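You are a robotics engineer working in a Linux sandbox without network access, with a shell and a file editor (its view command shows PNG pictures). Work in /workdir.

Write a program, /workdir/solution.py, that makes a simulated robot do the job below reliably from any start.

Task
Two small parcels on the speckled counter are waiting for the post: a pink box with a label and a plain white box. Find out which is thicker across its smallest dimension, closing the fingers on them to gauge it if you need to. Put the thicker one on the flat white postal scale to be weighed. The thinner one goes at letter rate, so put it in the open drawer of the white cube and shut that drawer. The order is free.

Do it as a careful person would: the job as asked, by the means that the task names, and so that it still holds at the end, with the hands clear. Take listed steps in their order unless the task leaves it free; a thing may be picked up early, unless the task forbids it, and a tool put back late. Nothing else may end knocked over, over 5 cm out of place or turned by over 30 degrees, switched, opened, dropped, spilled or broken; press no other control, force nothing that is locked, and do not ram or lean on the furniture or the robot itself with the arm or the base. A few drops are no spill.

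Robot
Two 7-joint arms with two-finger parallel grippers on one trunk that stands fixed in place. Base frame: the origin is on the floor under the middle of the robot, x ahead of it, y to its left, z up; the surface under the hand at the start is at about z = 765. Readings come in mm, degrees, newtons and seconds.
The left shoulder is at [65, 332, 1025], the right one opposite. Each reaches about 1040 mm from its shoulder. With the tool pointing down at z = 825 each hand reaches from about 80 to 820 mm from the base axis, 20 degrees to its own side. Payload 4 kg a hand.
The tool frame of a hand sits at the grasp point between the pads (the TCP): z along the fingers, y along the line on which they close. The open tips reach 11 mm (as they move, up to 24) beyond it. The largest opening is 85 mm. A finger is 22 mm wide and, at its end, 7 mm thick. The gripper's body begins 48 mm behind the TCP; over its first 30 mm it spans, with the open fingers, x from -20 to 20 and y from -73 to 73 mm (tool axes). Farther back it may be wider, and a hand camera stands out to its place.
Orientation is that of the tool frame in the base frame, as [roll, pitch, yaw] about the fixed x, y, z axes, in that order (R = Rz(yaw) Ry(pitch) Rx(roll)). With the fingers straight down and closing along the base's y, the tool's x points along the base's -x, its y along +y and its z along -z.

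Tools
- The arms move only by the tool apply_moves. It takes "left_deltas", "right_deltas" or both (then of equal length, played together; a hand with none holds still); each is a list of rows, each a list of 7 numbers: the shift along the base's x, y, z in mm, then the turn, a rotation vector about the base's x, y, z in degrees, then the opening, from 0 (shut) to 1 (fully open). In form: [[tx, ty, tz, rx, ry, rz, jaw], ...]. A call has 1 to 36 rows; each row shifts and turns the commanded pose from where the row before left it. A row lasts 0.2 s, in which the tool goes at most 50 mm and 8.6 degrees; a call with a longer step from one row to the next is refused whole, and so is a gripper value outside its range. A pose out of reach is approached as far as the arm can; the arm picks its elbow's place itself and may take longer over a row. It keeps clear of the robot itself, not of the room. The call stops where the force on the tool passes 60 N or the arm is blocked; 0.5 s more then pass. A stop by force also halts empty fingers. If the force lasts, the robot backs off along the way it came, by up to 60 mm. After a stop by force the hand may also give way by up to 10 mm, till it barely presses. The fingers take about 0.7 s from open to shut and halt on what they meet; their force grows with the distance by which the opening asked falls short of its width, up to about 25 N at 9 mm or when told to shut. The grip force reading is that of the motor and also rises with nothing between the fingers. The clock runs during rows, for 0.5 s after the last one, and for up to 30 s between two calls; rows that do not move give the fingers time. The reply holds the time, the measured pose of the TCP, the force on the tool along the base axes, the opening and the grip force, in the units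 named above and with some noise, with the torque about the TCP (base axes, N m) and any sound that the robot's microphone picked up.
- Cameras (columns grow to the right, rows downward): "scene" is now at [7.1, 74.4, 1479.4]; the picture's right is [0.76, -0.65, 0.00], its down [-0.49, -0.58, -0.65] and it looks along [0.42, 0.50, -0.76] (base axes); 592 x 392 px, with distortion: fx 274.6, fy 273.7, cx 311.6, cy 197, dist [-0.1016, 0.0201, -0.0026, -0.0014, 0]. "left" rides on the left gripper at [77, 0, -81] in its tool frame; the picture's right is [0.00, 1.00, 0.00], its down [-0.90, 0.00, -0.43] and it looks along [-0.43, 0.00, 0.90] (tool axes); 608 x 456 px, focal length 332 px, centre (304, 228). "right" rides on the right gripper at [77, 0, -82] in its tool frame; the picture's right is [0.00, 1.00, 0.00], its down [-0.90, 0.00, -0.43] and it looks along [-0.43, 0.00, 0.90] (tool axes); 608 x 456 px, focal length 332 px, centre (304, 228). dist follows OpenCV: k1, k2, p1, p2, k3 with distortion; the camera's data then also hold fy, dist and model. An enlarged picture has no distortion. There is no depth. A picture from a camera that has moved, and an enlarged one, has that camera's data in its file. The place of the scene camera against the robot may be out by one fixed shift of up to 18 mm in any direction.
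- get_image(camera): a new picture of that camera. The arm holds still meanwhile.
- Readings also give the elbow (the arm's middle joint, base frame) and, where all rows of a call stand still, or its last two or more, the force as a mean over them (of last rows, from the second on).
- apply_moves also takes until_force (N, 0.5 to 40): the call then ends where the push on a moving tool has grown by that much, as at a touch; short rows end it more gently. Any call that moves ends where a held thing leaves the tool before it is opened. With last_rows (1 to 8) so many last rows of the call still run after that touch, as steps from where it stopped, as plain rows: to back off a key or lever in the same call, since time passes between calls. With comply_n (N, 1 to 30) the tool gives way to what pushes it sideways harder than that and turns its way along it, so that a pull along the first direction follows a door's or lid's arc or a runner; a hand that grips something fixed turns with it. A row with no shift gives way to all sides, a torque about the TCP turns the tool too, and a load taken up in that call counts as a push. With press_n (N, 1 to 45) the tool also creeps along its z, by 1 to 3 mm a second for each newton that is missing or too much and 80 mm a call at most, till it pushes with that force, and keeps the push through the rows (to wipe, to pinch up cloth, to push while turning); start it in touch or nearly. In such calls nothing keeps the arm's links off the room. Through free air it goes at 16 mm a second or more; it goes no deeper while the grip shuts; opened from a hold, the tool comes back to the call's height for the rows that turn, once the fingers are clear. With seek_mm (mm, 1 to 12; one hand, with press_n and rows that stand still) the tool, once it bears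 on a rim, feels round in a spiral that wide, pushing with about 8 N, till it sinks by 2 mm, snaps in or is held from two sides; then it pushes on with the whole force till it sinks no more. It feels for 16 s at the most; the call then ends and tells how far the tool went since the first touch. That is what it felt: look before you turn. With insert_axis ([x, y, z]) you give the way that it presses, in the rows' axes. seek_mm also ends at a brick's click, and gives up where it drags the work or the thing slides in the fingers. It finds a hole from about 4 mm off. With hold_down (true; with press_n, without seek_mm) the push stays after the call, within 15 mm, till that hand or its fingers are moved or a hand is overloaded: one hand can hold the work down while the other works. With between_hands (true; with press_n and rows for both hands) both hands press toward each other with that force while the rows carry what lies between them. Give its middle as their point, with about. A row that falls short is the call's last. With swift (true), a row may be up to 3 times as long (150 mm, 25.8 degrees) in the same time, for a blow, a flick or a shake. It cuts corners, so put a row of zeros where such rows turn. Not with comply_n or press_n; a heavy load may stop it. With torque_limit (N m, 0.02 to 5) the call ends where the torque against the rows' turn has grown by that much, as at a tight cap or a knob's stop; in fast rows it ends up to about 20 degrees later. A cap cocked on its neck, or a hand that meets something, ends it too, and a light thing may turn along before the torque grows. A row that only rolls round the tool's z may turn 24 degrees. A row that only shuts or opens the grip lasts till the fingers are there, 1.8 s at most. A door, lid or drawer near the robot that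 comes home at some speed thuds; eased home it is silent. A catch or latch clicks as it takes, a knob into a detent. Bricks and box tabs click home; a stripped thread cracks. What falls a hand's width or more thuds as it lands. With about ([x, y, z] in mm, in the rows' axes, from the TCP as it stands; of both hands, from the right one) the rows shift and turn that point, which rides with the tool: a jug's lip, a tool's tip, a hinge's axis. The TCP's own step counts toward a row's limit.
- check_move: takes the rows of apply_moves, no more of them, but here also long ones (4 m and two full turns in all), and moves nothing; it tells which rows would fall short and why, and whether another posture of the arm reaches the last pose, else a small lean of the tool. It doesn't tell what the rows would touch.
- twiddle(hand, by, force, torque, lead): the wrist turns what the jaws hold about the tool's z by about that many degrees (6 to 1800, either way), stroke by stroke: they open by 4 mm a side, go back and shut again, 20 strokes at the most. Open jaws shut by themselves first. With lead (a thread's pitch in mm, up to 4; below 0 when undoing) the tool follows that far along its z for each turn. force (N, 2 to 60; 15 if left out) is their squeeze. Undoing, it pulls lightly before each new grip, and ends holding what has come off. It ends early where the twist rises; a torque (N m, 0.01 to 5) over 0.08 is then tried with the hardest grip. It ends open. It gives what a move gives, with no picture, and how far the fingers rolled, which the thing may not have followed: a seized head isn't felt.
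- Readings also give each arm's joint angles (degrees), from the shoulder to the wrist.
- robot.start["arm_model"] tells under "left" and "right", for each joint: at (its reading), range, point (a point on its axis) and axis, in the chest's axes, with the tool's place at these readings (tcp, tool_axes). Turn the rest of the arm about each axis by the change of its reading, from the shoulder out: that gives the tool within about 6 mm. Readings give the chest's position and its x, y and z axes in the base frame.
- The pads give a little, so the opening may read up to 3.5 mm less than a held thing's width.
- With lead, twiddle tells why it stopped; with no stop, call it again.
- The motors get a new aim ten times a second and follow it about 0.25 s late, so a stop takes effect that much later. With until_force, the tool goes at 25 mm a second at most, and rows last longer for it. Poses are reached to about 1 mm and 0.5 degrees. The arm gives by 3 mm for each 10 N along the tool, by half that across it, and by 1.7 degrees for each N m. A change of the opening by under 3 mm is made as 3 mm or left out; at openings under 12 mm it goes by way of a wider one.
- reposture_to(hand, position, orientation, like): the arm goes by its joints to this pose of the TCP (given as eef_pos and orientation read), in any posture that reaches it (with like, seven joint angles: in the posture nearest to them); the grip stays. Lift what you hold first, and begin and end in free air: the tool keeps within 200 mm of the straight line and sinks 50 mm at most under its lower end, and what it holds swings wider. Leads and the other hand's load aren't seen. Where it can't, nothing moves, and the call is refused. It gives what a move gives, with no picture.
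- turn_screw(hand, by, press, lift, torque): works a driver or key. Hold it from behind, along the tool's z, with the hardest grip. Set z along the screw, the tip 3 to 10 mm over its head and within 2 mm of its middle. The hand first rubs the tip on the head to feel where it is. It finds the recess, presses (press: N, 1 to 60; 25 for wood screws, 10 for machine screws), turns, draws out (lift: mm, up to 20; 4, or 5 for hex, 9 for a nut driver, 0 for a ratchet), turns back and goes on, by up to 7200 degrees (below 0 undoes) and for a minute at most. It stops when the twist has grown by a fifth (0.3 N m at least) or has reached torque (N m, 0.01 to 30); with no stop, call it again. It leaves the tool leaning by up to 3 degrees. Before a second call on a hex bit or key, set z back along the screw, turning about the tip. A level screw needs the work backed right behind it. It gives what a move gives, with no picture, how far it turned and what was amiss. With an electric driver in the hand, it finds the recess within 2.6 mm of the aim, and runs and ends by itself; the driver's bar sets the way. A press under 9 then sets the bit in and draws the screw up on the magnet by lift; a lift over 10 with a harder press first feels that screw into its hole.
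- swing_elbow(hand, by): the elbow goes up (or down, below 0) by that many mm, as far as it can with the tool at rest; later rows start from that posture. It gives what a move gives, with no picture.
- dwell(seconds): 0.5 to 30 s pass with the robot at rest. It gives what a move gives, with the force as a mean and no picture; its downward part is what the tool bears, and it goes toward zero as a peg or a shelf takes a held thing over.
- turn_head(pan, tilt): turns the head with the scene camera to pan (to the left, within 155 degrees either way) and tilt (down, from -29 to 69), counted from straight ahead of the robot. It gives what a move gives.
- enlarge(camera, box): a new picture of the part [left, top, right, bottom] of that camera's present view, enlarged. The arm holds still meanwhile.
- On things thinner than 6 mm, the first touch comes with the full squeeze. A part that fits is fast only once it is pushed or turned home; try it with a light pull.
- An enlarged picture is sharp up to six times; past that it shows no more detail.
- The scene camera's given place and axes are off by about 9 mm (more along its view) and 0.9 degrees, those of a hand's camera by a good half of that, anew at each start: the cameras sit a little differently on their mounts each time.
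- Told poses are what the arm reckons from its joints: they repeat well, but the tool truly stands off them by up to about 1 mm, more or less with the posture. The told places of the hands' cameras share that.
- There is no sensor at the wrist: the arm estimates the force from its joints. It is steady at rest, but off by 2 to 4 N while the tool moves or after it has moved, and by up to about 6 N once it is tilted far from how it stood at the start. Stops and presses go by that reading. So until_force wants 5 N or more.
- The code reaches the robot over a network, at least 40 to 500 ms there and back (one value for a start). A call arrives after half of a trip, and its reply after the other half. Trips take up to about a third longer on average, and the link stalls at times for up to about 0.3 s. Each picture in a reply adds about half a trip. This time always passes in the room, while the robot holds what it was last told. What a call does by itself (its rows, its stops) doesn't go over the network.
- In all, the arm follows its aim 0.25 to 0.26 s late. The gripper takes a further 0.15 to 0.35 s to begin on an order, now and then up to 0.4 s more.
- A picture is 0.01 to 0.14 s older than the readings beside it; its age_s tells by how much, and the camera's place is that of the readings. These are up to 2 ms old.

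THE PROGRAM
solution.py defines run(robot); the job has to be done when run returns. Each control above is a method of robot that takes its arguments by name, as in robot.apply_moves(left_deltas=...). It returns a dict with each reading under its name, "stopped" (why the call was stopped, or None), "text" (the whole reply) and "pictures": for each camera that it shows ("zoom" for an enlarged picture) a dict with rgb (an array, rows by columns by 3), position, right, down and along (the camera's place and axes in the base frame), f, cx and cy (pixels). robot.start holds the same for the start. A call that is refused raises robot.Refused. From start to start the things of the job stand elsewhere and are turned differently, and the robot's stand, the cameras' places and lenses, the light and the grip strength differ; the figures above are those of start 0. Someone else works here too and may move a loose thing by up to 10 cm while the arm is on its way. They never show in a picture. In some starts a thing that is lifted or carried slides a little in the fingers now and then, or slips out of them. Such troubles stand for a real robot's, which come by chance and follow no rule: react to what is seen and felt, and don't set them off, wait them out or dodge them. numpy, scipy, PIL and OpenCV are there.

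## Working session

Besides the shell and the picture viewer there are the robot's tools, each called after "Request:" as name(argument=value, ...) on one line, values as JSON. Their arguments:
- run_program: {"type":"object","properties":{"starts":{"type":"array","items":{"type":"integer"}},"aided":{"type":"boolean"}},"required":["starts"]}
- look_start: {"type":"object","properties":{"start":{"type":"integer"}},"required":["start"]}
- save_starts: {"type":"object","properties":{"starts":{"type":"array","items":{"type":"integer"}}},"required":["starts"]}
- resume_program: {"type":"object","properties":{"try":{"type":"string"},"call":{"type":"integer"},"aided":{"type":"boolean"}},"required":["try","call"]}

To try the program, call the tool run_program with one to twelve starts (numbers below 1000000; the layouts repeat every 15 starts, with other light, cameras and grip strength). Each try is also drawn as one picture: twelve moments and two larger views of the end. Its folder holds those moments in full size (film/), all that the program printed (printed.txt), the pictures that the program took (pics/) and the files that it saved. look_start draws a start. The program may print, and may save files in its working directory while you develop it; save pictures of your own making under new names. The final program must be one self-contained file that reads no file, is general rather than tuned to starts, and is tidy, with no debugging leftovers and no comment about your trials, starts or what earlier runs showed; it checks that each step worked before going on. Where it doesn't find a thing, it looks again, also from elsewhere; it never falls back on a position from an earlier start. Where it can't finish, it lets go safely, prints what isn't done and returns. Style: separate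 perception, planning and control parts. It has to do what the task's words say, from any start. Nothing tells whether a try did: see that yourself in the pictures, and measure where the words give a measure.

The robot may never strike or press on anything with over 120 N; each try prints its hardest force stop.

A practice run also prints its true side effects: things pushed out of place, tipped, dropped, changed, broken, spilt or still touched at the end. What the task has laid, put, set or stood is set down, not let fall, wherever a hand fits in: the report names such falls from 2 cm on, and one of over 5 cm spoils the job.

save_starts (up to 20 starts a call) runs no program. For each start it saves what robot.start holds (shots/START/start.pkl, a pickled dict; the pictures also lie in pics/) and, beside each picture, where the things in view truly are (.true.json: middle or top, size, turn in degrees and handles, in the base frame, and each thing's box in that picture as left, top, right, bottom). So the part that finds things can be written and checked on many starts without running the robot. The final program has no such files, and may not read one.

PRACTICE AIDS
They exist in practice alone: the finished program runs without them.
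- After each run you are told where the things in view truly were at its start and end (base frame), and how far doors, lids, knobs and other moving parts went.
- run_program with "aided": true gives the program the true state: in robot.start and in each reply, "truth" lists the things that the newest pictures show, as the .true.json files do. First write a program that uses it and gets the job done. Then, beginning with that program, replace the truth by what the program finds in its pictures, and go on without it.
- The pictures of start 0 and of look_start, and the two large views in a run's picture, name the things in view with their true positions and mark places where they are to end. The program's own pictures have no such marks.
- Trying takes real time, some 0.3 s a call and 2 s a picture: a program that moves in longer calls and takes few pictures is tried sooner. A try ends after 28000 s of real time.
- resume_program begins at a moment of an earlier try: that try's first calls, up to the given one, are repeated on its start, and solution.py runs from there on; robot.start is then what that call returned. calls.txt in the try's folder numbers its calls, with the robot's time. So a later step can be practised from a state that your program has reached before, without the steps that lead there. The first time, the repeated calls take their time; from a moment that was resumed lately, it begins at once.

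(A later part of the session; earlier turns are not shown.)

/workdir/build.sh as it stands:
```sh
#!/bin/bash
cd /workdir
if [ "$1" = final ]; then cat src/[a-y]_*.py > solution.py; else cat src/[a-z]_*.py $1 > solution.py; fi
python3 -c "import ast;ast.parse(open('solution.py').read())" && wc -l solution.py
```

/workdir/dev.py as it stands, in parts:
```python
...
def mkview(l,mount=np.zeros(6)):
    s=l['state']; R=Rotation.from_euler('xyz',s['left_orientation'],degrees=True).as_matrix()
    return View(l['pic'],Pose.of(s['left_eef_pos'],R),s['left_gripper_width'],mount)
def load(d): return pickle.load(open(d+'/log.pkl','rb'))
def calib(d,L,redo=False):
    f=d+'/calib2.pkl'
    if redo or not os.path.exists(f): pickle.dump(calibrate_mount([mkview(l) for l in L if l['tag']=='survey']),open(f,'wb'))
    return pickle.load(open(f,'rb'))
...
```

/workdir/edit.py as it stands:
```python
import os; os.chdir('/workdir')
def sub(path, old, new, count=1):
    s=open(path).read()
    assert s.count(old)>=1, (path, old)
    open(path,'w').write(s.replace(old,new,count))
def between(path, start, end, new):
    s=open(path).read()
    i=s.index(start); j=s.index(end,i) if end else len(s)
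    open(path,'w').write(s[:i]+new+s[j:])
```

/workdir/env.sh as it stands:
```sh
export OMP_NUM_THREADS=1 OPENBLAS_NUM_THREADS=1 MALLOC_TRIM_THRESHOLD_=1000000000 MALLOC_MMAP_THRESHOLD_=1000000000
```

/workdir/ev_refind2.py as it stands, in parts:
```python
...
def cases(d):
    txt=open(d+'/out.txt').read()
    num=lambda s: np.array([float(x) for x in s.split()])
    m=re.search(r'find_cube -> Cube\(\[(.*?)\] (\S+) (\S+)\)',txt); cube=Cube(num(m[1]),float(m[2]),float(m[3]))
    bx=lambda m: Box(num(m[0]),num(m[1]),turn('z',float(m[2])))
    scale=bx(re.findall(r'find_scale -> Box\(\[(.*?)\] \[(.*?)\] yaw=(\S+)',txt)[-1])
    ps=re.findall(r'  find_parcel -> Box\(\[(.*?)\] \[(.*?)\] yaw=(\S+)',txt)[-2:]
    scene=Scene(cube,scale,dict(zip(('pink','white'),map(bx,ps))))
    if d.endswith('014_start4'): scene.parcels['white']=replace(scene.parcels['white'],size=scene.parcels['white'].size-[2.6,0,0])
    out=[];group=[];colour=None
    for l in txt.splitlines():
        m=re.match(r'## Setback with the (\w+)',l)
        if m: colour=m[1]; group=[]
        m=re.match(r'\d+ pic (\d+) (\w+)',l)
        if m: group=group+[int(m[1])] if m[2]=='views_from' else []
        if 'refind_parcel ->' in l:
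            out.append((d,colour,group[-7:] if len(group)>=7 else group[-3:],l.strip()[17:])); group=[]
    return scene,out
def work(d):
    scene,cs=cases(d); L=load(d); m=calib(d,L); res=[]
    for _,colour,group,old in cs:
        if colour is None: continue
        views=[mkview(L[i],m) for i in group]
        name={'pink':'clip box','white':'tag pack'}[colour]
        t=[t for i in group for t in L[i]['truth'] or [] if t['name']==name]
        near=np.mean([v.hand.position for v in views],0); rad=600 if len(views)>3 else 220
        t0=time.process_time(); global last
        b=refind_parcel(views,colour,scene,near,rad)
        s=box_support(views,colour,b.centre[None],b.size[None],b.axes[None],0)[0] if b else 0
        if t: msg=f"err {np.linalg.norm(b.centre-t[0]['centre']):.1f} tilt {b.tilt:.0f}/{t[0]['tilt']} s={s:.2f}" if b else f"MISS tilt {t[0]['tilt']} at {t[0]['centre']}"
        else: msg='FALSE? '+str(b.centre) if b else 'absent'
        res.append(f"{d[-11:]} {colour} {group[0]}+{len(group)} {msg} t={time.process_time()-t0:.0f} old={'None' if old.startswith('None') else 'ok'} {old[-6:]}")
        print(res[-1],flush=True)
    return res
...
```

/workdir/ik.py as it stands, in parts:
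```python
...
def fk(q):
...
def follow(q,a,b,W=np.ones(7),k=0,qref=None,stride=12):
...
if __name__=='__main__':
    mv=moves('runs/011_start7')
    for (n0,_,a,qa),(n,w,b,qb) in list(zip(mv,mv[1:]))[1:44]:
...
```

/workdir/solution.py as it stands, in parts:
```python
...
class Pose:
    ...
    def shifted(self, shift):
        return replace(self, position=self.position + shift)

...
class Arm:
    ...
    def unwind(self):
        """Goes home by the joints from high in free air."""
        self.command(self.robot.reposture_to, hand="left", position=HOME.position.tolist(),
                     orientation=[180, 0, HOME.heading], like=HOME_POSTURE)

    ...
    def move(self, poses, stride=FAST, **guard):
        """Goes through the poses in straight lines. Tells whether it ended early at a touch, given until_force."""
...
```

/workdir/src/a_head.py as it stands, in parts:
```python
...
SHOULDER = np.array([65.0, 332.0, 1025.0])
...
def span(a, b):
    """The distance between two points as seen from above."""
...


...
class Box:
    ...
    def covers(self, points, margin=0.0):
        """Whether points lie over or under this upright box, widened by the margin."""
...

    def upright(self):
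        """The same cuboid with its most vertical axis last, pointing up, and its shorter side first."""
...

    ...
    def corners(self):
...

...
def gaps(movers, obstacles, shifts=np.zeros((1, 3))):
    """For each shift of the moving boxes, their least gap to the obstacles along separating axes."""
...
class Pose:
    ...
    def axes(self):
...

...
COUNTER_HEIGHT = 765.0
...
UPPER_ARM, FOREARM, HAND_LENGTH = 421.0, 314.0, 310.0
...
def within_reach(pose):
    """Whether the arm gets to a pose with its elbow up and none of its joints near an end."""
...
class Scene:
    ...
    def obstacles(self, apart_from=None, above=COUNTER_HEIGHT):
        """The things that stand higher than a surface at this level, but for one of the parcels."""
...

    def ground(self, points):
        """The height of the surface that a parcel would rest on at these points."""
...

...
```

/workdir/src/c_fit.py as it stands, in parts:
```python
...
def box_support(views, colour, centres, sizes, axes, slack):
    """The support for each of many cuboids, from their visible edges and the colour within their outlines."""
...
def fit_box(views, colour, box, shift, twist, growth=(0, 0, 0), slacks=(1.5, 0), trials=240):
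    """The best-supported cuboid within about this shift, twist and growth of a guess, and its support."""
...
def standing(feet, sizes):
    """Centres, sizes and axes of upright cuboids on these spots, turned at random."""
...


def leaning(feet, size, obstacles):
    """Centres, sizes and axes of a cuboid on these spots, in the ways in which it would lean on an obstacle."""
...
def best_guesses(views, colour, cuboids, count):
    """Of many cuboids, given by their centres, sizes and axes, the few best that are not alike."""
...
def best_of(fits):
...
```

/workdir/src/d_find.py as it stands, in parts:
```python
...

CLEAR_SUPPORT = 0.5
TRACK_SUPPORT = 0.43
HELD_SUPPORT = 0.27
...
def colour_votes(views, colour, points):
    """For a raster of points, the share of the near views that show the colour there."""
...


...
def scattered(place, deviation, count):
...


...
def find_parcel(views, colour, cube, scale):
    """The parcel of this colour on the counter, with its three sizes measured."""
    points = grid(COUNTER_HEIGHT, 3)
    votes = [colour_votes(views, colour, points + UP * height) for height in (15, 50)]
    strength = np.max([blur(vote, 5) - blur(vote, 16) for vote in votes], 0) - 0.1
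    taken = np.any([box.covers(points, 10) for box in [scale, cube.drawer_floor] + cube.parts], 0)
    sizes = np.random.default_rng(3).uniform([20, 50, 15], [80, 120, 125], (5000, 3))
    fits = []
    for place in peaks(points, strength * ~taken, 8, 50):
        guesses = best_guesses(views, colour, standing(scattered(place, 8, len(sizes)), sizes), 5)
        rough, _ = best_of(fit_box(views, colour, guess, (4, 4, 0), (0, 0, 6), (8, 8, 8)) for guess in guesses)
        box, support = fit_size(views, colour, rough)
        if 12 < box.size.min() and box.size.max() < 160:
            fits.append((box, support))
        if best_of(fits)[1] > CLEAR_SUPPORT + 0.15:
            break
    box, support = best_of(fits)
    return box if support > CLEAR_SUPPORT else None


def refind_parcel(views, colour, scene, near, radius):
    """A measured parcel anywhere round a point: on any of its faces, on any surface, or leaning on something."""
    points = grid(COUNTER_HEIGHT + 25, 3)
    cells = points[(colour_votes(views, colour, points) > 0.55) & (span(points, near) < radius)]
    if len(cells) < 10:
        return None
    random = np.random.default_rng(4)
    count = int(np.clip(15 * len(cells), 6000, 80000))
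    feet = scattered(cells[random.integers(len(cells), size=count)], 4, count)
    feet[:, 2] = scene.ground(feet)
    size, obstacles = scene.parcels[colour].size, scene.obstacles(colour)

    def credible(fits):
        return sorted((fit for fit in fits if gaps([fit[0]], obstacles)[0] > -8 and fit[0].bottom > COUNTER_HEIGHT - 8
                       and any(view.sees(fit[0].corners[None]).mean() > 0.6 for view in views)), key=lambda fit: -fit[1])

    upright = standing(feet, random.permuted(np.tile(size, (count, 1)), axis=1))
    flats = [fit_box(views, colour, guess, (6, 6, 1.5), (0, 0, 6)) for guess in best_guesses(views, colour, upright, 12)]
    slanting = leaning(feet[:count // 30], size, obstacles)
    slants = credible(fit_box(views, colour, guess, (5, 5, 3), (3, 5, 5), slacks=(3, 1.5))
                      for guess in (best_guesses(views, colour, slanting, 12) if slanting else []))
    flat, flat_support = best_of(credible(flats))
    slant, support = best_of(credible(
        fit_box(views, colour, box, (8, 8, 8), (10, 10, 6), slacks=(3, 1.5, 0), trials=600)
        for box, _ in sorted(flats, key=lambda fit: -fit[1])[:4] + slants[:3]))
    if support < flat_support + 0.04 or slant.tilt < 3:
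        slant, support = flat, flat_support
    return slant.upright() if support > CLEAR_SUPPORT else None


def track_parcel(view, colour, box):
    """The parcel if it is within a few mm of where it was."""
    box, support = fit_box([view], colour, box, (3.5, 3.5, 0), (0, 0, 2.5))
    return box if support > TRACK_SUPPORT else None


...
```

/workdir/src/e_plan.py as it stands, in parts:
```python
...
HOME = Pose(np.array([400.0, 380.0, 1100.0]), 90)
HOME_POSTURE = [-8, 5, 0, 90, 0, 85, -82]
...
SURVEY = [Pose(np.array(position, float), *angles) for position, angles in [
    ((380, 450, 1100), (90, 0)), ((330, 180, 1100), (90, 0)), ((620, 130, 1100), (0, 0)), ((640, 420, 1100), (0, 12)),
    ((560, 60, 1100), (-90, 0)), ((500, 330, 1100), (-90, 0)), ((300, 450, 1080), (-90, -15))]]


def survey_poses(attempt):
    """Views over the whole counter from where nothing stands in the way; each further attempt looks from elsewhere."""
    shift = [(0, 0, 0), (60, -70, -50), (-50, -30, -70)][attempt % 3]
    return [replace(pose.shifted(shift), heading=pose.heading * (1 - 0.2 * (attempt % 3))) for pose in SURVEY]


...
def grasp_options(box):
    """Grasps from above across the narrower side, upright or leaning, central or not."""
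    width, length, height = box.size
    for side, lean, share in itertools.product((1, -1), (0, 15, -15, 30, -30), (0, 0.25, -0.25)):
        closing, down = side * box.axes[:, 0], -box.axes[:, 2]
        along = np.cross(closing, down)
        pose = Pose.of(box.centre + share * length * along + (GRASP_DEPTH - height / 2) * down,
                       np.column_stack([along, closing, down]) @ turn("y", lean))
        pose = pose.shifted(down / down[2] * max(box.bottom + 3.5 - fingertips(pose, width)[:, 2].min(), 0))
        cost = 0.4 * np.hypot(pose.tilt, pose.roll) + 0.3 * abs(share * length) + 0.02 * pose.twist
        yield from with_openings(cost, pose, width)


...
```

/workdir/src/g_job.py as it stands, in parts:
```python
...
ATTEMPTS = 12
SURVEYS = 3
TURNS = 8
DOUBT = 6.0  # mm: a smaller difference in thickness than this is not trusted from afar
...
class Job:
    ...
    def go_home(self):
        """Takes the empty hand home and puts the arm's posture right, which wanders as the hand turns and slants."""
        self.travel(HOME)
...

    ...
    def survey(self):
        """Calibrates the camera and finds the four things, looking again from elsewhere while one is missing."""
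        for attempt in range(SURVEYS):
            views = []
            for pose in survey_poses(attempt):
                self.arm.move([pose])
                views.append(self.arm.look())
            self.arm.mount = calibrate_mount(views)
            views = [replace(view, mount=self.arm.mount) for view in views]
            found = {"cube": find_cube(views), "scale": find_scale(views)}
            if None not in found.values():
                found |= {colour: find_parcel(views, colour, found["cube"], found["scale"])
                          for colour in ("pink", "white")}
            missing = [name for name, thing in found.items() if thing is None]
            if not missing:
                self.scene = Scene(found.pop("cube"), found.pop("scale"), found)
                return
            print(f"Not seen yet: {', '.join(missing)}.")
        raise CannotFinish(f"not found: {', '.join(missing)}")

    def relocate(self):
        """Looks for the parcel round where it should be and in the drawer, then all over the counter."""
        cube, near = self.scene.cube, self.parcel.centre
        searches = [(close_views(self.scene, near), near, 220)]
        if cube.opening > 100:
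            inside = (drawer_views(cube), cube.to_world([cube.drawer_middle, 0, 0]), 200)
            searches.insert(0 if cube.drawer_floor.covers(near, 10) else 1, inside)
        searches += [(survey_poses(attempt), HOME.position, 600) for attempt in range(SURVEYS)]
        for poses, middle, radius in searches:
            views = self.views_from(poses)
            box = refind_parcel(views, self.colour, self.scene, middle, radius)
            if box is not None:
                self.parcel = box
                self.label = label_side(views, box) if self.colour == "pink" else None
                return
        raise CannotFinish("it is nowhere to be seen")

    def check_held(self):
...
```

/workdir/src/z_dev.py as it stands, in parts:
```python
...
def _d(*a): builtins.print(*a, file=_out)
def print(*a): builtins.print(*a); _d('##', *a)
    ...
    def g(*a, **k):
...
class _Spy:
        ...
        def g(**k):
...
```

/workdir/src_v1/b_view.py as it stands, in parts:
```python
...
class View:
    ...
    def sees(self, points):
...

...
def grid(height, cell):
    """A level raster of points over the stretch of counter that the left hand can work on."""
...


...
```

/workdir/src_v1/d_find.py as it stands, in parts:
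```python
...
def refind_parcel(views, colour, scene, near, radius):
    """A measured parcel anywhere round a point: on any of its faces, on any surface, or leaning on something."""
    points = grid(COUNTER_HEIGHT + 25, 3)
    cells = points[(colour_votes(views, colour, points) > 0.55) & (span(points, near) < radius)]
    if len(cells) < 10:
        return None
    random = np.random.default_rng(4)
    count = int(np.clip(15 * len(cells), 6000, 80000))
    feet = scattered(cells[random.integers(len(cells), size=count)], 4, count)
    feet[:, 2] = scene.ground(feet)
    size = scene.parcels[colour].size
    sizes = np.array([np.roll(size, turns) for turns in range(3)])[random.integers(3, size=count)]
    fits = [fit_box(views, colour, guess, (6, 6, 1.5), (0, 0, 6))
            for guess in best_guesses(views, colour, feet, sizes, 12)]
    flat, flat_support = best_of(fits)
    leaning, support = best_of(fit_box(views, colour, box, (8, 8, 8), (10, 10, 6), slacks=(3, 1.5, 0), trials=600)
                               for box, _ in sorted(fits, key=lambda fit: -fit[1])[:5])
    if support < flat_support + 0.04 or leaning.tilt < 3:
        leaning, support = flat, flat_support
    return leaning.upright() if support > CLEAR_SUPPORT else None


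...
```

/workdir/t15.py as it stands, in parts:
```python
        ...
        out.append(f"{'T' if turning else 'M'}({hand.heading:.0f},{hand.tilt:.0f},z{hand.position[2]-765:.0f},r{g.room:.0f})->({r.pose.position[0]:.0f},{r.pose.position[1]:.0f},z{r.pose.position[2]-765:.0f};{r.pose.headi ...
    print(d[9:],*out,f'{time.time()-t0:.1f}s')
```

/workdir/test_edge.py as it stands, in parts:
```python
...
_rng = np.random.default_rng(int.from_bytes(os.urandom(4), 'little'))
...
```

```bash
cd /workdir && python3 - <<'E'
from edit import *
between('src/d_find.py','    size, obstacles = scene.parcels[colour].size','def track_parcel(','''    size, obstacles = scene.parcels[colour].size, scene.obstacles(colour)

    def credible(box):
        return (box.bottom > COUNTER_HEIGHT - 8 and gaps([box], obstacles)[0] > -8
                and any(view.sees(box.corners[None]).mean() > 0.6 for view in views))

    def search(cuboids):
        """The best fit from these guesses; one that is tilted from its guess has to be clearly better."""
        fits = [fit_box(views, colour, guess, (6, 6, 1.5), (0, 0, 6))
                for guess in best_guesses(views, colour, cuboids, 12)]
        tilted = [fit_box(views, colour, box, (8, 8, 8), (10, 10, 6), slacks=(3, 1.5, 0), trials=600)
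                  for box, _ in sorted(fits, key=lambda fit: -fit[1])[:5]]
        fits += [(box, support - 0.04) for box, support in tilted if box.tilt > 3]
        return best_of(fit for fit in fits if credible(fit[0]))

    box, support = search(standing(feet, random.permuted(np.tile(size, (count, 1)), axis=1)))
    if support < SURE_SUPPORT and (ways := leaning(feet[~scene.scale.covers(feet)][:count // 30], size, obstacles)):
        box, support = best_of([(box, support), search(ways)])
    return box.upright() if support > CLEAR_SUPPORT else None


''')
sub('src/d_find.py','CLEAR_SUPPORT = 0.5\n','SURE_SUPPORT = 0.65\nCLEAR_SUPPORT = 0.5\n')
sub('src/d_find.py','> CLEAR_SUPPORT + 0.15:','> SURE_SUPPORT:')
E
source env.sh; nohup python3 ev_refind2.py '014_*' '013_*' '012_*' '011_*' '010_*' '009_*' '008_*' > ev_refind.txt 2>&1 &
sleep 570; sort /workdir/ev_refind.txt
```

```text
/008_start0 white 16+3 err 2.8 tilt 0/0 s=0.72 t=6 old=ok  t=4.7
/008_start1 white 16+3 err 2.7 tilt 0/0 s=0.74 t=5 old=ok  t=4.0
/009_start3 pink 11+3 err 1.2 tilt 0/0 s=0.84 t=4 old=ok s=0.86
/009_start3 pink 16+3 err 0.8 tilt 0/0 s=0.81 t=4 old=ok s=0.81
/009_start3 white 27+3 err 2.1 tilt 0/0 s=0.76 t=7 old=ok s=0.77
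/009_start4 pink 13+3 err 0.5 tilt 0/0 s=0.82 t=4 old=ok s=0.83
/009_start4 pink 9+3 err 1.0 tilt 0/0 s=0.83 t=4 old=ok s=0.83
/009_start5 pink 10+3 err 2.4 tilt 0/0 s=0.83 t=4 old=ok s=0.84
/009_start6 pink 11+3 err 1.4 tilt 0/0 s=0.87 t=4 old=ok s=0.88
/009_start6 white 21+3 err 2.1 tilt 0/0 s=0.82 t=6 old=ok s=0.83
/009_start8 pink 9+3 err 1.2 tilt 0/0 s=0.93 t=4 old=ok s=0.93
/010_start2 pink 11+3 err 1.4 tilt 0/180 s=0.87 t=4 old=ok s=0.88
/010_start2 white 23+3 err 1.5 tilt 0/90 s=0.84 t=6 old=ok s=0.85
/010_start7 pink 11+3 err 1.8 tilt 0/180 s=0.89 t=5 old=ok s=0.90
/010_start7 white 23+3 err 2.3 tilt 12/12 s=0.75 t=6 old=ok s=0.75
/010_start8 pink 11+3 FALSE? [358.4 603.2 776. ] t=4 old=ok s=0.94
/010_start8 white 23+3 err 1.7 tilt 0/90 s=0.87 t=6 old=ok s=0.89
/010_start8 white 27+3 err 1.2 tilt 0/90 s=0.75 t=6 old=ok s=0.80
/010_start9 pink 11+3 err 1.8 tilt 0/180 s=0.84 t=4 old=ok s=0.85
/010_start9 white 23+3 err 2.4 tilt 15/15 s=0.84 t=6 old=ok s=0.84
/011_start0 pink 15+3 err 2.7 tilt 0/180 s=0.92 t=4 old=ok s=0.93
/011_start0 pink 20+3 err 2.2 tilt 0/180 s=0.88 t=4 old=ok s=0.89
/011_start0 pink 24+3 FALSE? [426.1 470.7 777. ] t=4 old=ok s=0.89
/011_start0 pink 9+3 err 2.8 tilt 0/0 s=0.86 t=4 old=ok s=0.86
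/011_start0 white 30+3 FALSE? [633.6 193.5 813.6] t=4 old=ok s=0.72
/011_start0 white 36+3 FALSE? [628.1 426.2 831.4] t=4 old=ok s=0.71
/011_start0 white 40+3 FALSE? [628.  423.5 832. ] t=4 old=ok s=0.71
/011_start2 pink 15+3 err 0.3 tilt 0/180 s=0.82 t=3 old=ok s=0.83
/011_start2 pink 9+3 err 1.7 tilt 0/0 s=0.89 t=3 old=ok s=0.89
/011_start2 white 23+3 err 1.3 tilt 17/17 s=0.81 t=5 old=ok s=0.81
/011_start7 pink 13+3 err 1.2 tilt 0/0 s=0.87 t=3 old=ok s=0.88
/011_start7 pink 19+3 err 1.5 tilt 0/180 s=0.89 t=3 old=ok s=0.90
/011_start7 pink 9+3 err 1.9 tilt 0/0 s=0.85 t=3 old=ok s=0.85
/011_start7 white 27+3 MISS tilt 90 at [431.0, 342.0, 810.0] t=14 old=ok s=0.83
/011_start9 pink 11+3 FALSE? [370.9 637.8 777.1] t=3 old=ok s=0.87
/011_start9 pink 17+3 FALSE? [482.1 456.1 778.1] t=4 old=ok s=0.86
/011_start9 pink 23+3 err 2.1 tilt 0/90 s=0.81 t=4 old=ok s=0.81
/011_start9 pink 29+3 err 1.4 tilt 0/0 s=0.87 t=3 old=ok s=0.87
/011_start9 white 41+3 err 1.6 tilt 0/90 s=0.81 t=6 old=ok s=0.83
/012_start0 pink 11+3 err 2.3 tilt 0/180 s=0.86 t=3 old=ok s=0.86
/012_start0 pink 17+3 FALSE? [438.  520.4 776.3] t=3 old=ok s=0.88
/012_start0 pink 23+3 err 2.2 tilt 0/90 s=0.83 t=3 old=ok s=0.84
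/012_start0 pink 29+3 err 2.3 tilt 0/0 s=0.91 t=3 old=ok s=0.91
/012_start2 pink 11+3 err 0.9 tilt 0/180 s=0.86 t=4 old=ok s=0.86
/012_start2 pink 17+3 FALSE? [439.3 519.7 776.2] t=3 old=ok s=0.90
/012_start2 pink 23+3 err 2.9 tilt 0/90 s=0.79 t=3 old=ok s=0.80
/012_start2 pink 27+3 err 2.6 tilt 0/90 s=0.77 t=4 old=ok s=0.77
/012_start2 pink 33+3 err 1.9 tilt 0/0 s=0.92 t=4 old=ok s=0.92
/012_start4 pink 11+3 err 1.8 tilt 0/180 s=0.88 t=3 old=ok s=0.89
/012_start4 pink 15+3 err 1.3 tilt 0/180 s=0.86 t=3 old=ok s=0.87
/012_start4 pink 21+3 FALSE? [399.3 482.3 777.1] t=3 old=ok s=0.87
/012_start4 pink 27+3 err 0.3 tilt 0/90 s=0.74 t=3 old=ok s=0.74
/012_start4 pink 32+3 err 1.1 tilt 0/90 s=0.76 t=3 old=ok s=0.76
/012_start4 pink 38+3 err 1.0 tilt 0/0 s=0.89 t=3 old=ok s=0.90
/012_start4 pink 44+3 err 1.8 tilt 0/0 s=0.88 t=3 old=ok s=0.90
/012_start7 pink 11+3 err 2.0 tilt 0/180 s=0.88 t=3 old=ok s=0.89
/012_start7 pink 17+3 FALSE? [402.1 515.2 776.3] t=4 old=ok s=0.86
/012_start7 pink 23+3 err 2.0 tilt 0/90 s=0.78 t=3 old=ok s=0.78
/012_start7 pink 29+3 err 2.1 tilt 0/0 s=0.84 t=3 old=ok s=0.84
/013_start1 pink 14+3 err 2.0 tilt 0/0 s=0.81 t=3 old=ok s=0.81
/013_start1 pink 18+3 err 2.8 tilt 0/0 s=0.88 t=4 old=ok s=0.88
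/013_start1 pink 23+3 err 3.0 tilt 0/0 s=0.86 t=3 old=ok s=0.86
/013_start1 pink 28+3 err 2.5 tilt 0/0 s=0.87 t=3 old=ok s=0.87
/013_start1 pink 34+3 err 2.9 tilt 0/180 s=0.89 t=3 old=ok s=0.89
/013_start1 pink 40+3 err 2.9 tilt 0/90 s=0.73 t=3 old=ok s=0.74
/013_start1 pink 45+3 err 2.9 tilt 0/0 s=0.85 t=3 old=ok s=0.86
/013_start1 white 55+3 err 2.6 tilt 0/0 s=0.76 t=4 old=ok s=0.76
/013_start3 pink 13+3 err 1.8 tilt 0/0 s=0.84 t=4 old=ok s=0.85
/013_start3 pink 19+3 err 1.1 tilt 0/180 s=0.82 t=4 old=ok s=0.83
/013_start3 pink 25+3 err 1.3 tilt 0/180 s=0.81 t=4 old=ok s=0.81
/013_start3 pink 29+3 err 1.2 tilt 0/180 s=0.82 t=3 old=ok s=0.82
/013_start3 pink 35+3 err 1.7 tilt 0/90 s=0.73 t=4 old=ok s=0.73
/013_start3 pink 41+3 err 1.5 tilt 0/0 s=0.82 t=4 old=ok s=0.82
/013_start3 pink 47+3 err 1.5 tilt 0/0 s=0.81 t=4 old=ok s=0.82
/013_start5 pink 15+3 err 1.6 tilt 0/180 s=0.83 t=4 old=ok s=0.83
/013_start5 pink 19+3 err 2.0 tilt 0/180 s=0.85 t=4 old=ok s=0.85
/013_start5 pink 25+3 FALSE? [325.6 462.2 776.8] t=4 old=ok s=0.82
/013_start5 pink 30+3 err 1.9 tilt 0/180 s=0.83 t=4 old=ok s=0.84
/013_start5 pink 36+3 err 1.9 tilt 0/180 s=0.85 t=4 old=ok s=0.85
/013_start5 pink 42+3 err 1.4 tilt 0/90 s=0.76 t=4 old=ok s=0.76
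/013_start5 pink 48+3 err 1.9 tilt 0/0 s=0.88 t=3 old=ok s=0.88
/013_start5 pink 54+3 err 2.1 tilt 0/0 s=0.87 t=3 old=ok s=0.88
/013_start5 pink 60+3 err 1.6 tilt 0/0 s=0.87 t=4 old=ok s=0.89
/013_start5 white 71+3 err 1.5 tilt 0/0 s=0.81 t=5 old=ok s=0.82
/013_start8 pink 15+3 err 2.0 tilt 0/180 s=0.78 t=4 old=ok s=0.78
/013_start8 pink 21+3 err 1.9 tilt 0/180 s=0.83 t=3 old=ok s=0.84
/013_start8 pink 25+3 err 1.8 tilt 0/180 s=0.90 t=4 old=ok s=0.91
/013_start8 pink 31+3 err 1.2 tilt 0/90 s=0.83 t=4 old=ok s=0.83
/013_start8 pink 37+3 err 1.8 tilt 0/0 s=0.83 t=4 old=ok s=0.84
/014_start0 white 10+3 err 2.9 tilt 19/19 s=0.88 t=14 old=ok s=0.88
/014_start0 white 16+3 err 3.7 tilt 0/0 s=0.74 t=5 old=ok s=0.74
/014_start0 white 22+3 err 2.6 tilt 14/14 s=0.79 t=5 old=ok s=0.79
/014_start0 white 28+3 err 2.0 tilt 0/90 s=0.83 t=7 old=ok s=0.84
/014_start4 white 13+3 err 1.6 tilt 0/0 s=0.78 t=5 old=ok s=0.63
/014_start4 white 19+3 err 1.9 tilt 23/23 s=0.75 t=20 old=None s=0.35
/014_start4 white 22+3 MISS tilt 23 at [504.0, 347.0, 829.0] t=17 old=None s=0.43
/014_start4 white 25+7 err 1.8 tilt 23/23 s=0.72 t=32 old=None s=0.38
/014_start4 white 34+3 err 1.9 tilt 23/23 s=0.74 t=18 old=ok s=0.56
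/014_start4 white 38+3 err 2.1 tilt 23/23 s=0.77 t=19 old=ok s=0.60
/014_start4 white 42+3 err 2.0 tilt 23/23 s=0.78 t=19 old=None s=0.43
/014_start4 white 45+3 MISS tilt 23 at [504.0, 347.0, 829.0] t=20 old=None s=0.30
/014_start4 white 8+3 err 1.2 tilt 0/0 s=0.81 t=5 old=ok s=0.64
/014_start6 white 10+3 err 1.1 tilt 15/15 s=0.69 t=6 old=ok s=0.69
/014_start6 white 16+3 err 1.5 tilt 0/0 s=0.66 t=5 old=ok s=0.65
/014_start6 white 22+3 err 1.1 tilt 17/17 s=0.78 t=5 old=ok s=0.78
/014_start6 white 28+3 err 0.8 tilt 17/17 s=0.71 t=16 old=None s=0.27
/014_start6 white 31+3 MISS tilt 17 at [544.0, 300.0, 826.0] t=21 old=None s=0.40
/014_start6 white 34+7 err 1.3 tilt 18/17 s=0.72 t=32 old=None s=0.41
/014_start6 white 43+3 err 1.1 tilt 17/17 s=0.72 t=16 old=ok s=0.72
/014_start6 white 47+3 err 1.6 tilt 13/12 s=0.71 t=5 old=ok s=0.71
/014_start9 white 10+3 err 2.0 tilt 0/90 s=0.81 t=6 old=ok s=0.83
/014_start9 white 16+3 err 2.1 tilt 18/108 s=0.86 t=18 old=ok s=0.86
/014_start9 white 22+3 err 1.8 tilt 0/90 s=0.78 t=5 old=ok s=0.79
/014_start9 white 28+3 err 1.2 tilt 16/106 s=0.89 t=6 old=ok s=0.89
009_start10 pink 10+3 err 2.9 tilt 0/0 s=0.85 t=5 old=ok s=0.86
009_start11 pink 11+3 err 2.2 tilt 0/0 s=0.85 t=4 old=ok s=0.86
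009_start11 pink 16+3 err 1.6 tilt 0/0 s=0.85 t=4 old=ok s=0.87
009_start11 pink 20+3 err 2.1 tilt 0/0 s=0.84 t=4 old=ok s=0.84
009_start11 pink 26+3 err 2.4 tilt 0/0 s=0.85 t=4 old=ok s=0.86
009_start11 white 36+3 err 1.4 tilt 0/0 s=0.77 t=7 old=ok s=0.77
009_start11 white 40+3 err 2.1 tilt 0/0 s=0.77 t=7 old=ok s=0.78
009_start12 pink 9+3 err 2.3 tilt 0/0 s=0.89 t=5 old=ok s=0.90
009_start13 pink 11+3 err 2.2 tilt 0/0 s=0.90 t=4 old=ok s=0.90
009_start13 pink 16+3 err 1.6 tilt 0/0 s=0.91 t=4 old=ok s=0.91
010_start12 pink 11+3 err 2.8 tilt 0/0 s=0.91 t=4 old=ok s=0.94
010_start12 white 23+3 err 2.8 tilt 14/14 s=0.83 t=6 old=ok s=0.83
010_start14 pink 10+3 err 1.4 tilt 0/0 s=0.89 t=4 old=ok s=0.89
010_start14 pink 14+3 err 1.9 tilt 0/0 s=0.92 t=4 old=ok s=0.92
010_start14 pink 20+3 err 1.2 tilt 0/180 s=0.94 t=4 old=ok s=0.94
010_start14 pink 24+3 FALSE? [377.4 566.  777.4] t=4 old=ok s=0.91
010_start14 white 36+3 err 1.2 tilt 0/90 s=0.80 t=7 old=ok s=0.85
010_start22 pink 15+3 err 1.6 tilt 0/180 s=0.88 t=4 old=ok s=0.89
010_start22 pink 9+3 err 1.8 tilt 0/0 s=0.91 t=7 old=ok s=0.92
010_start22 white 26+3 err 2.2 tilt 0/90 s=0.78 t=6 old=ok s=0.80
010_start29 pink 11+3 err 0.8 tilt 0/180 s=0.88 t=4 old=ok s=0.88
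010_start29 white 22+3 err 0.9 tilt 0/90 s=0.79 t=6 old=ok s=0.85
011_start10 pink 10+3 err 3.0 tilt 0/0 s=0.90 t=4 old=ok s=0.89
011_start10 pink 16+3 err 3.3 tilt 0/0 s=0.90 t=4 old=ok s=0.91
011_start10 white 28+3 err 2.4 tilt 0/90 s=0.80 t=6 old=ok s=0.82
011_start12 pink 11+3 err 0.6 tilt 0/180 s=0.79 t=4 old=ok s=0.80
011_start12 white 19+3 err 3.0 tilt 19/19 s=0.91 t=5 old=ok s=0.91
012_start10 pink 11+3 err 2.4 tilt 0/180 s=0.81 t=4 old=ok s=0.82
012_start10 pink 15+3 err 1.7 tilt 0/180 s=0.83 t=3 old=ok s=0.83
012_start10 pink 20+3 FALSE? [319.7 571.8 776.5] t=3 old=ok s=0.87
012_start10 pink 26+3 err 2.5 tilt 0/180 s=0.85 t=3 old=ok s=0.86
012_start10 pink 30+3 err 2.6 tilt 0/180 s=0.87 t=4 old=ok s=0.87
012_start10 pink 36+3 err 1.9 tilt 0/90 s=0.83 t=3 old=ok s=0.84
012_start10 pink 42+3 err 2.9 tilt 0/90 s=0.78 t=3 old=ok s=0.78
012_start10 pink 48+3 err 2.3 tilt 0/0 s=0.95 t=3 old=ok s=0.95
012_start10 pink 53+3 err 2.9 tilt 0/0 s=0.91 t=3 old=ok s=0.91
012_start10 pink 58+3 err 2.5 tilt 0/0 s=0.89 t=3 old=ok s=0.90
012_start12 pink 11+3 err 1.3 tilt 0/180 s=0.93 t=3 old=ok s=0.93
012_start12 pink 15+3 err 1.0 tilt 0/180 s=0.87 t=4 old=ok s=0.90
012_start12 pink 19+3 err 1.2 tilt 0/180 s=0.82 t=4 old=ok s=0.80
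012_start12 pink 23+3 err 1.0 tilt 0/180 s=0.88 t=3 old=ok s=0.90
012_start12 pink 29+3 FALSE? [400.7 518.8 775.4] t=4 old=ok s=0.85
012_start12 pink 35+3 err 2.2 tilt 0/90 s=0.81 t=3 old=ok s=0.82
012_start12 pink 41+3 err 2.3 tilt 0/0 s=0.89 t=4 old=ok s=0.89
013_start13 pink 15+3 err 1.9 tilt 0/180 s=0.92 t=3 old=ok s=0.93
013_start13 pink 21+3 err 1.9 tilt 0/180 s=0.89 t=3 old=ok s=0.89
013_start13 pink 27+3 err 1.8 tilt 0/90 s=0.88 t=3 old=ok s=0.88
013_start13 pink 33+3 err 2.1 tilt 0/0 s=0.89 t=3 old=ok s=0.89
013_start13 pink 39+3 err 1.6 tilt 0/0 s=0.91 t=3 old=ok s=0.91
013_start13 pink 44+3 err 2.6 tilt 0/0 s=0.89 t=3 old=ok s=0.89
013_start13 pink 50+3 err 2.2 tilt 0/0 s=0.89 t=3 old=ok s=0.89
013_start13 white 60+3 err 2.5 tilt 0/0 s=0.70 t=5 old=ok s=0.71
013_start14 pink 13+3 err 2.0 tilt 0/0 s=0.90 t=4 old=ok s=0.90
013_start14 pink 19+3 err 1.8 tilt 0/0 s=0.92 t=4 old=ok s=0.93
013_start14 pink 25+3 err 1.8 tilt 0/180 s=0.95 t=4 old=ok s=0.95
013_start14 pink 31+3 FALSE? [419.8 520.8 777.6] t=4 old=ok s=0.92
013_start14 pink 35+3 err 1.6 tilt 0/180 s=0.92 t=3 old=ok s=0.93
013_start14 pink 41+3 err 1.5 tilt 0/90 s=0.90 t=3 old=ok s=0.91
013_start14 pink 47+3 err 1.3 tilt 0/0 s=0.94 t=3 old=ok s=0.95
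```

```bash
cd /workdir && cat > z.py <<'E'
from ev_refind2 import *
d='runs/011_start7'
scene,cs=cases(d); L=load(d); m=calib(d,L)
group=[c for c in cs if c[2][0]==27][0][2]
views=[mkview(L[i],m) for i in group]
near=np.mean([v.hand.position for v in views],0)
t=[t for t in L[28]['truth']+L[27]['truth']+L[29]['truth'] if t['name']=='tag pack'][0]; print(t, near)
points = grid(COUNTER_HEIGHT + 25, 3)
cells = points[(colour_votes(views, 'white', points) > 0.55) & (span(points, near) < 220)]
print(len(cells),(span(cells,np.array(t['centre']))<10).sum(), scene.scale.covers(cells).sum())
size=scene.parcels['white'].size
for dens in (15,40):
  for seed in range(6):
    random = np.random.default_rng(seed)
    count = int(np.clip(dens * len(cells), 6000, 200000))
    feet = scattered(cells[random.integers(len(cells), size=count)], 4, count); feet[:, 2] = scene.ground(feet)
    t0=time.time()
    gs=best_guesses(views,'white',standing(feet, random.permuted(np.tile(size, (count, 1)), axis=1)),12)
    print(dens,count,f'{time.time()-t0:.1f}s',[f"{np.linalg.norm(g.centre-t['centre']):.0f}:{box_support(views,'white',g.centre[None],g.size[None],g.axes[None],3)[0]:.2f}" for g in gs])
print([l for l in open(d+'/out.txt') if 'refind' in l][-1])
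E
source env.sh; python3 z.py; sort ev_refind.txt | grep -E "014_start4 white (4[89]|[5-9][0-9]|10)"
```

```text
{'name': 'tag pack', 'centre': [431.0, 342.0, 810.0], 'size': [50.0, 90.0, 100.0], 'yaw': -89.0, 'tilt': 90, 'foot_top_z': [765.0, 855.0]} [ 544.1  344.3 1004.8]
4402 33 3236
15 66030 2.1s ['10:0.24', '8:0.24', '4:0.22', '8:0.14', '17:0.09', '176:0.09', '10:0.09', '19:0.09', '6:0.09', '8:0.09', '177:0.09', '179:0.08']
15 66030 1.8s ['3:0.30', '12:0.21', '6:0.19', '10:0.16', '9:0.10', '12:0.10', '176:0.09', '14:0.09', '177:0.09', '17:0.09', '5:0.08', '173:0.08']
15 66030 1.8s ['9:0.25', '6:0.18', '5:0.16', '14:0.15', '17:0.11', '14:0.10', '176:0.10', '9:0.10', '6:0.10', '176:0.10', '177:0.09', '19:0.09']
15 66030 1.7s ['10:0.25', '11:0.23', '4:0.23', '6:0.16', '10:0.16', '18:0.13', '11:0.12', '8:0.11', '5:0.11', '177:0.10', '176:0.10', '22:0.09']
15 66030 2.0s ['4:0.34', '4:0.21', '14:0.18', '11:0.14', '5:0.14', '15:0.13', '19:0.10', '176:0.10', '16:0.09', '175:0.09', '177:0.08', '178:0.08']
15 66030 1.9s ['6:0.25', '5:0.24', '6:0.19', '9:0.16', '16:0.12', '177:0.11', '178:0.10', '21:0.10', '10:0.10', '19:0.09', '8:0.09', '173:0.09']
40 176080 4.9s ['3:0.35', '5:0.30', '16:0.15', '10:0.13', '10:0.13', '15:0.12', '15:0.12', '9:0.11', '177:0.11', '178:0.10', '5:0.10', '6:0.10']
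40 176080 4.9s ['4:0.27', '2:0.26', '12:0.21', '7:0.18', '14:0.17', '14:0.13', '18:0.12', '2:0.12', '14:0.10', '178:0.10', '3:0.10', '175:0.10']
40 176080 5.1s ['5:0.27', '4:0.26', '11:0.17', '7:0.15', '5:0.14', '19:0.11', '15:0.11', '13:0.11', '12:0.11', '178:0.10', '176:0.10', '176:0.10']
40 176080 5.2s ['2:0.32', '4:0.28', '12:0.19', '6:0.17', '16:0.15', '11:0.13', '13:0.12', '16:0.11', '177:0.11', '3:0.10', '178:0.10', '11:0.10']
40 176080 5.6s ['3:0.31', '3:0.28', '13:0.20', '14:0.18', '15:0.14', '12:0.14', '14:0.12', '10:0.12', '14:0.11', '4:0.11', '14:0.10', '176:0.10']
40 176080 7.0s ['4:0.29', '4:0.29', '15:0.17', '16:0.15', '12:0.15', '10:0.14', '2:0.13', '12:0.12', '10:0.11', '14:0.11', '174:0.10', '18:0.10']
  refind_parcel -> Box([432.8 343.3 809.5] [48.7 98.8 88.4] yaw=-89 tilt=0) t=4.5 s=0.83

/014_start4 white 48+7 err 1.5 tilt 22/23 s=0.76 t=31 old=None s=0.37
/014_start4 white 57+3 err 1.9 tilt 23/23 s=0.79 t=19 old=ok s=0.61
/014_start4 white 61+3 err 2.1 tilt 23/23 s=0.78 t=19 old=None s=0.42
```

```bash
cd /workdir && pkill -f ev_refind2; python3 - <<'E'
from edit import *
sub('src/d_find.py','''    size, obstacles = scene.parcels[colour].size, scene.obstacles(colour)
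''','''    size = scene.parcels[colour].size
''')
sub('src/d_find.py','gaps([box], obstacles)[0] > -8','gaps([box], scene.cube.parts)[0] > -8')
sub('src/d_find.py','''    if support < SURE_SUPPORT and (ways := leaning(feet[~scene.scale.covers(feet)][:count // 30], size, obstacles)):
        box, support = best_of([(box, support), search(ways)])
''','''    if support < SURE_SUPPORT:
        ways = leaning(feet[~scene.scale.covers(feet)][:count // 30], size, scene.obstacles(colour))
        if ways:
            box, support = best_of([(box, support), search(ways)])
''')
E
cat > z.py <<'E'
from ik import *
print(RNG.tolist())
for a in range(3):
    q=follow(np.array(HOME_POSTURE,float),HOME,HOME); P=HOME
    print('attempt',a)
    for pose in survey_poses(a):
        q=follow(q,P,pose); P=pose
        w=np.linalg.norm(pose.position-HAND_LENGTH*pose.axes[:,2]-SHOULDER)
        print('  ',pose.position,pose.angles,within_reach(pose),f'{w:.0f}',q.round().astype(int),np.linalg.norm(fk(q)[0]-pose.position).round())
E
python3 z.py
```

```text
[[-175.0, 175.0], [-126.0, 126.0], [-175.0, 175.0], [2.0, 145.0], [-175.0, 175.0], [-117.0, 117.0], [-175.0, 175.0]]
attempt 0
   [ 380.  450. 1100.] [90.  0.  0.] True 511 [-16   4   6  93   0  84 -69] 0.0
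   [ 330.  180. 1100.] [90.  0.  0.] True 491 [   9    0  -20   97    0   83 -119] 0.0
   [ 620.  130. 1100.] [0. 0. 0.] False 705 [ 12  46 -28  31  21 106 -27] 0.0
   [ 640.  420. 1100.] [ 0. 12.  0.] True 641 [-25  33 -31  57  17  82  -1] 0.0
   [ 560.   60. 1100.] [-90.   0.   0.] True 684 [ 13  43 -47  41  31 103  47] 0.0
   [ 500.  330. 1100.] [-90.   0.   0.] True 581 [-33  26 -55  74  21  90  72] 0.0
   [ 300.  450. 1080.] [-90. -15.   0.] True 427 [-65 -12 -43 109   6  74 111] 0.0
attempt 1
   [ 440.  380. 1050.] [72.  0.  0.] True 505 [ -9  11  -2  94   0  76 -65] 0.0
   [ 390.  110. 1050.] [72.  0.  0.] True 517 [  21   13  -16   91    4   76 -110] 0.0
   [ 680.   60. 1050.] [0. 0. 0.] False 751 [ 10  38 -35  68  20  80 -43] 159.0
   [ 700.  350. 1050.] [ 0. 12.  0.] True 658 [-16  43 -36  51  26  81 -11] 0.0
   [ 620.  -10. 1050.] [-72.   0.   0.] False 733 [ 31  64 -40   0  40 116  41] 1.0
   [ 560.  260. 1050.] [-72.   0.   0.] True 602 [-18  35 -51  69  27  88  44] 0.0
   [ 360.  380. 1030.] [-72. -15.   0.] True 442 [-43   9 -54 106  21  77  55] 0.0
attempt 2
   [ 330.  420. 1030.] [54.  0.  0.] True 421 [-14  -2   4 111   0  70 -35] 0.0
   [ 280.  150. 1030.] [54.  0.  0.] True 423 [  9  -1 -29 111   0  70 -92] 0.0
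   [ 570.  100. 1030.] [0. 0. 0.] True 639 [ 10  39 -31  58  19  87 -36] 0.0
   [ 590.  390. 1030.] [ 0. 12.  0.] True 557 [-28  27 -33  81  16  65  -5] 0.0
   [ 510.   30. 1030.] [-54.   0.   0.] True 623 [ 13  39 -44  63  26  87   3] 0.0
   [ 450.  300. 1030.] [-54.   0.   0.] True 498 [-33  19 -50  94  15  74  34] 0.0
   [ 250.  420. 1010.] [-54. -15.   0.] True 368 [-54  -7 -41 120   9  71  64] 0.0
```

```bash
cd /workdir && python3 - <<'E'
from edit import *
sub('src/e_plan.py','''    shift = [(0, 0, 0), (60, -70, -50), (-50, -30, -70)][attempt % 3]
    return [replace(pose.shifted(shift), heading=pose.heading * (1 - 0.2 * (attempt % 3))) for pose in SURVEY]
''','''    shift, share = SURVEY_CHANGES[attempt]
    return [replace(pose.shifted(shift), heading=share * pose.heading) for pose in SURVEY]
''')
sub('src/e_plan.py','''((300, 450, 1080), (-90, -15))]]
''','''((300, 450, 1080), (-90, -15))]]
SURVEY_CHANGES = [((0, 0, 0), 1.0), ((0, -35, -50), 0.8), ((-50, -10, -70), 0.6)]  # a shift, and a share of the heading
''')
sub('src/e_plan.py','''        cost = 0.4 * np.hypot(pose.tilt, pose.roll) + 0.3 * abs(share * length) + 0.02 * pose.twist
''','''        cost = 0.3 * abs(lean) + 0.1 * np.hypot(pose.tilt, pose.roll) + 0.3 * abs(share * length) + 0.02 * pose.twist
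''')
sub('src/g_job.py','SURVEYS = 3\n','SURVEYS = len(SURVEY_CHANGES)\n')
sub('src/g_job.py','''            print(f"Not seen yet: {', '.join(missing)}.")
''','''            print(f"Not seen yet: {', '.join(missing)}.")
            self.arm.move([HOME])
            self.arm.unwind()
''')
sub('src/g_job.py','''if self.colour == "pink" else None
                return
''','''if self.colour == "pink" else None
                return
            self.go_home()
''')
E
python3 z.py | tail -16; ./build.sh test_edge.py; awk 'length>120' solution.py | head
```

```text
attempt 1
   [ 380.  415. 1050.] [72.  0.  0.] True 467 [-13   4   2 102   0  74 -57] 0.0
   [ 330.  145. 1050.] [72.  0.  0.] True 466 [  14    4  -22  102    2   74 -108] 0.0
   [ 620.   95. 1050.] [0. 0. 0.] True 690 [ 14  47 -28  38  20  98 -31] 0.0
   [ 640.  385. 1050.] [ 0. 12.  0.] True 609 [-23  33 -31  67  18  73  -6] 0.0
   [ 560.   25. 1050.] [-72.   0.   0.] True 672 [ 16  46 -44  46  30  96  26] 0.0
   [ 500.  295. 1050.] [-72.   0.   0.] True 550 [-28  26 -51  82  20  81  49] 0.0
   [ 300.  415. 1030.] [-72. -15.   0.] True 400 [-54  -4 -48 114  12  72  74] 0.0
attempt 2
   [ 330.  440. 1030.] [54.  0.  0.] True 426 [-17  -1   6 110   0  70 -32] 0.0
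   [ 280.  170. 1030.] [54.  0.  0.] True 414 [  6  -3 -28 112  -1  70 -87] 0.0
   [ 570.  120. 1030.] [0. 0. 0.] True 632 [  8  38 -30  60  18  86 -34] 0.0
   [ 590.  410. 1030.] [ 0. 12.  0.] True 560 [-29  27 -31  80  14  65  -2] 0.0
   [ 510.   50. 1030.] [-54.   0.   0.] True 614 [ 11  37 -43  66  24  85   5] 0.0
   [ 450.  320. 1030.] [-54.   0.   0.] True 498 [-34  18 -48  94  14  74  38] 0.0
   [ 250.  440. 1010.] [-54. -15.   0.] True 370 [-55  -6 -39 120  11  70  67] 0.0
1699 solution.py
    if isinstance(x, Reach): return f'Reach({_fmt(x.pose)} open={x.opening:.0f} room={x.room:.1f} out={[p.position.round().tolist() for p in x.way_out]})'
        _d(f'  {name} -> {_fmt(r)} t={time.process_time()-t:.1f}', f"s={_last.get('s',0):.2f}" if name.startswith(('track','refind','shifted','find')) else '')
            _LOG[-1].setdefault('fits', []).append((name, None if b is None else (b.centre, b.size, b.axes), _last.get('s')))
for _n in 'best_of fit_box calibrate_mount find_cube find_scale find_parcel refind_parcel track_parcel track_held label_side shifted_scale drawer_opening plan_grasp plan_release plan_carry plan_drag'.split():
    def __init__(s, robot): s.r = robot; s.start = robot.start; s.Refused = robot.Refused; s.state = robot.start; s.n = 0
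                _LOG.append(dict(tag=who, cam='left', pic=r['pictures']['left'], truth=r.get('truth'), state={k: v for k, v in s.state.items() if k not in ('pictures', 'truth')}))
                extra = {k: v for k, v in r.items() if k not in s.start and 'joints allow' not in k and k != 'truth' and 'mean force' not in k and not k.startswith('stopped')}
                _d(s.n, who, r['time_s'], r['left_eef_pos'], np.round(r['left_orientation']), 'q', np.round(r['left_joint angles']).astype(int), 'F', r['left_contact_force'], 'w', r['left_gripper_width'], r['left_gripper_force'], (r['stopped'] or '')[:70], extra or '')
```

```bash
cd /workdir && cat test_edge.py > test_edge2.py && cat >> test_edge2.py <<'E'
_fail = [int(_rng.integers(1, 3))]
_find_scale = find_scale
def find_scale(views):
    r = _find_scale(views)
    if _fail[0]:
        _fail[0] -= 1; _d('## test: survey fails'); return None
    return r
_refind = refind_parcel
_miss = [1]
def refind_parcel(*a):
    r = _refind(*a)
    if _miss[0] and r is not None:
        _miss[0] -= 1; _d('## test: refind fails'); return None
    return r
E
./build.sh test_edge2.py
```

```text
1713 solution.py
```

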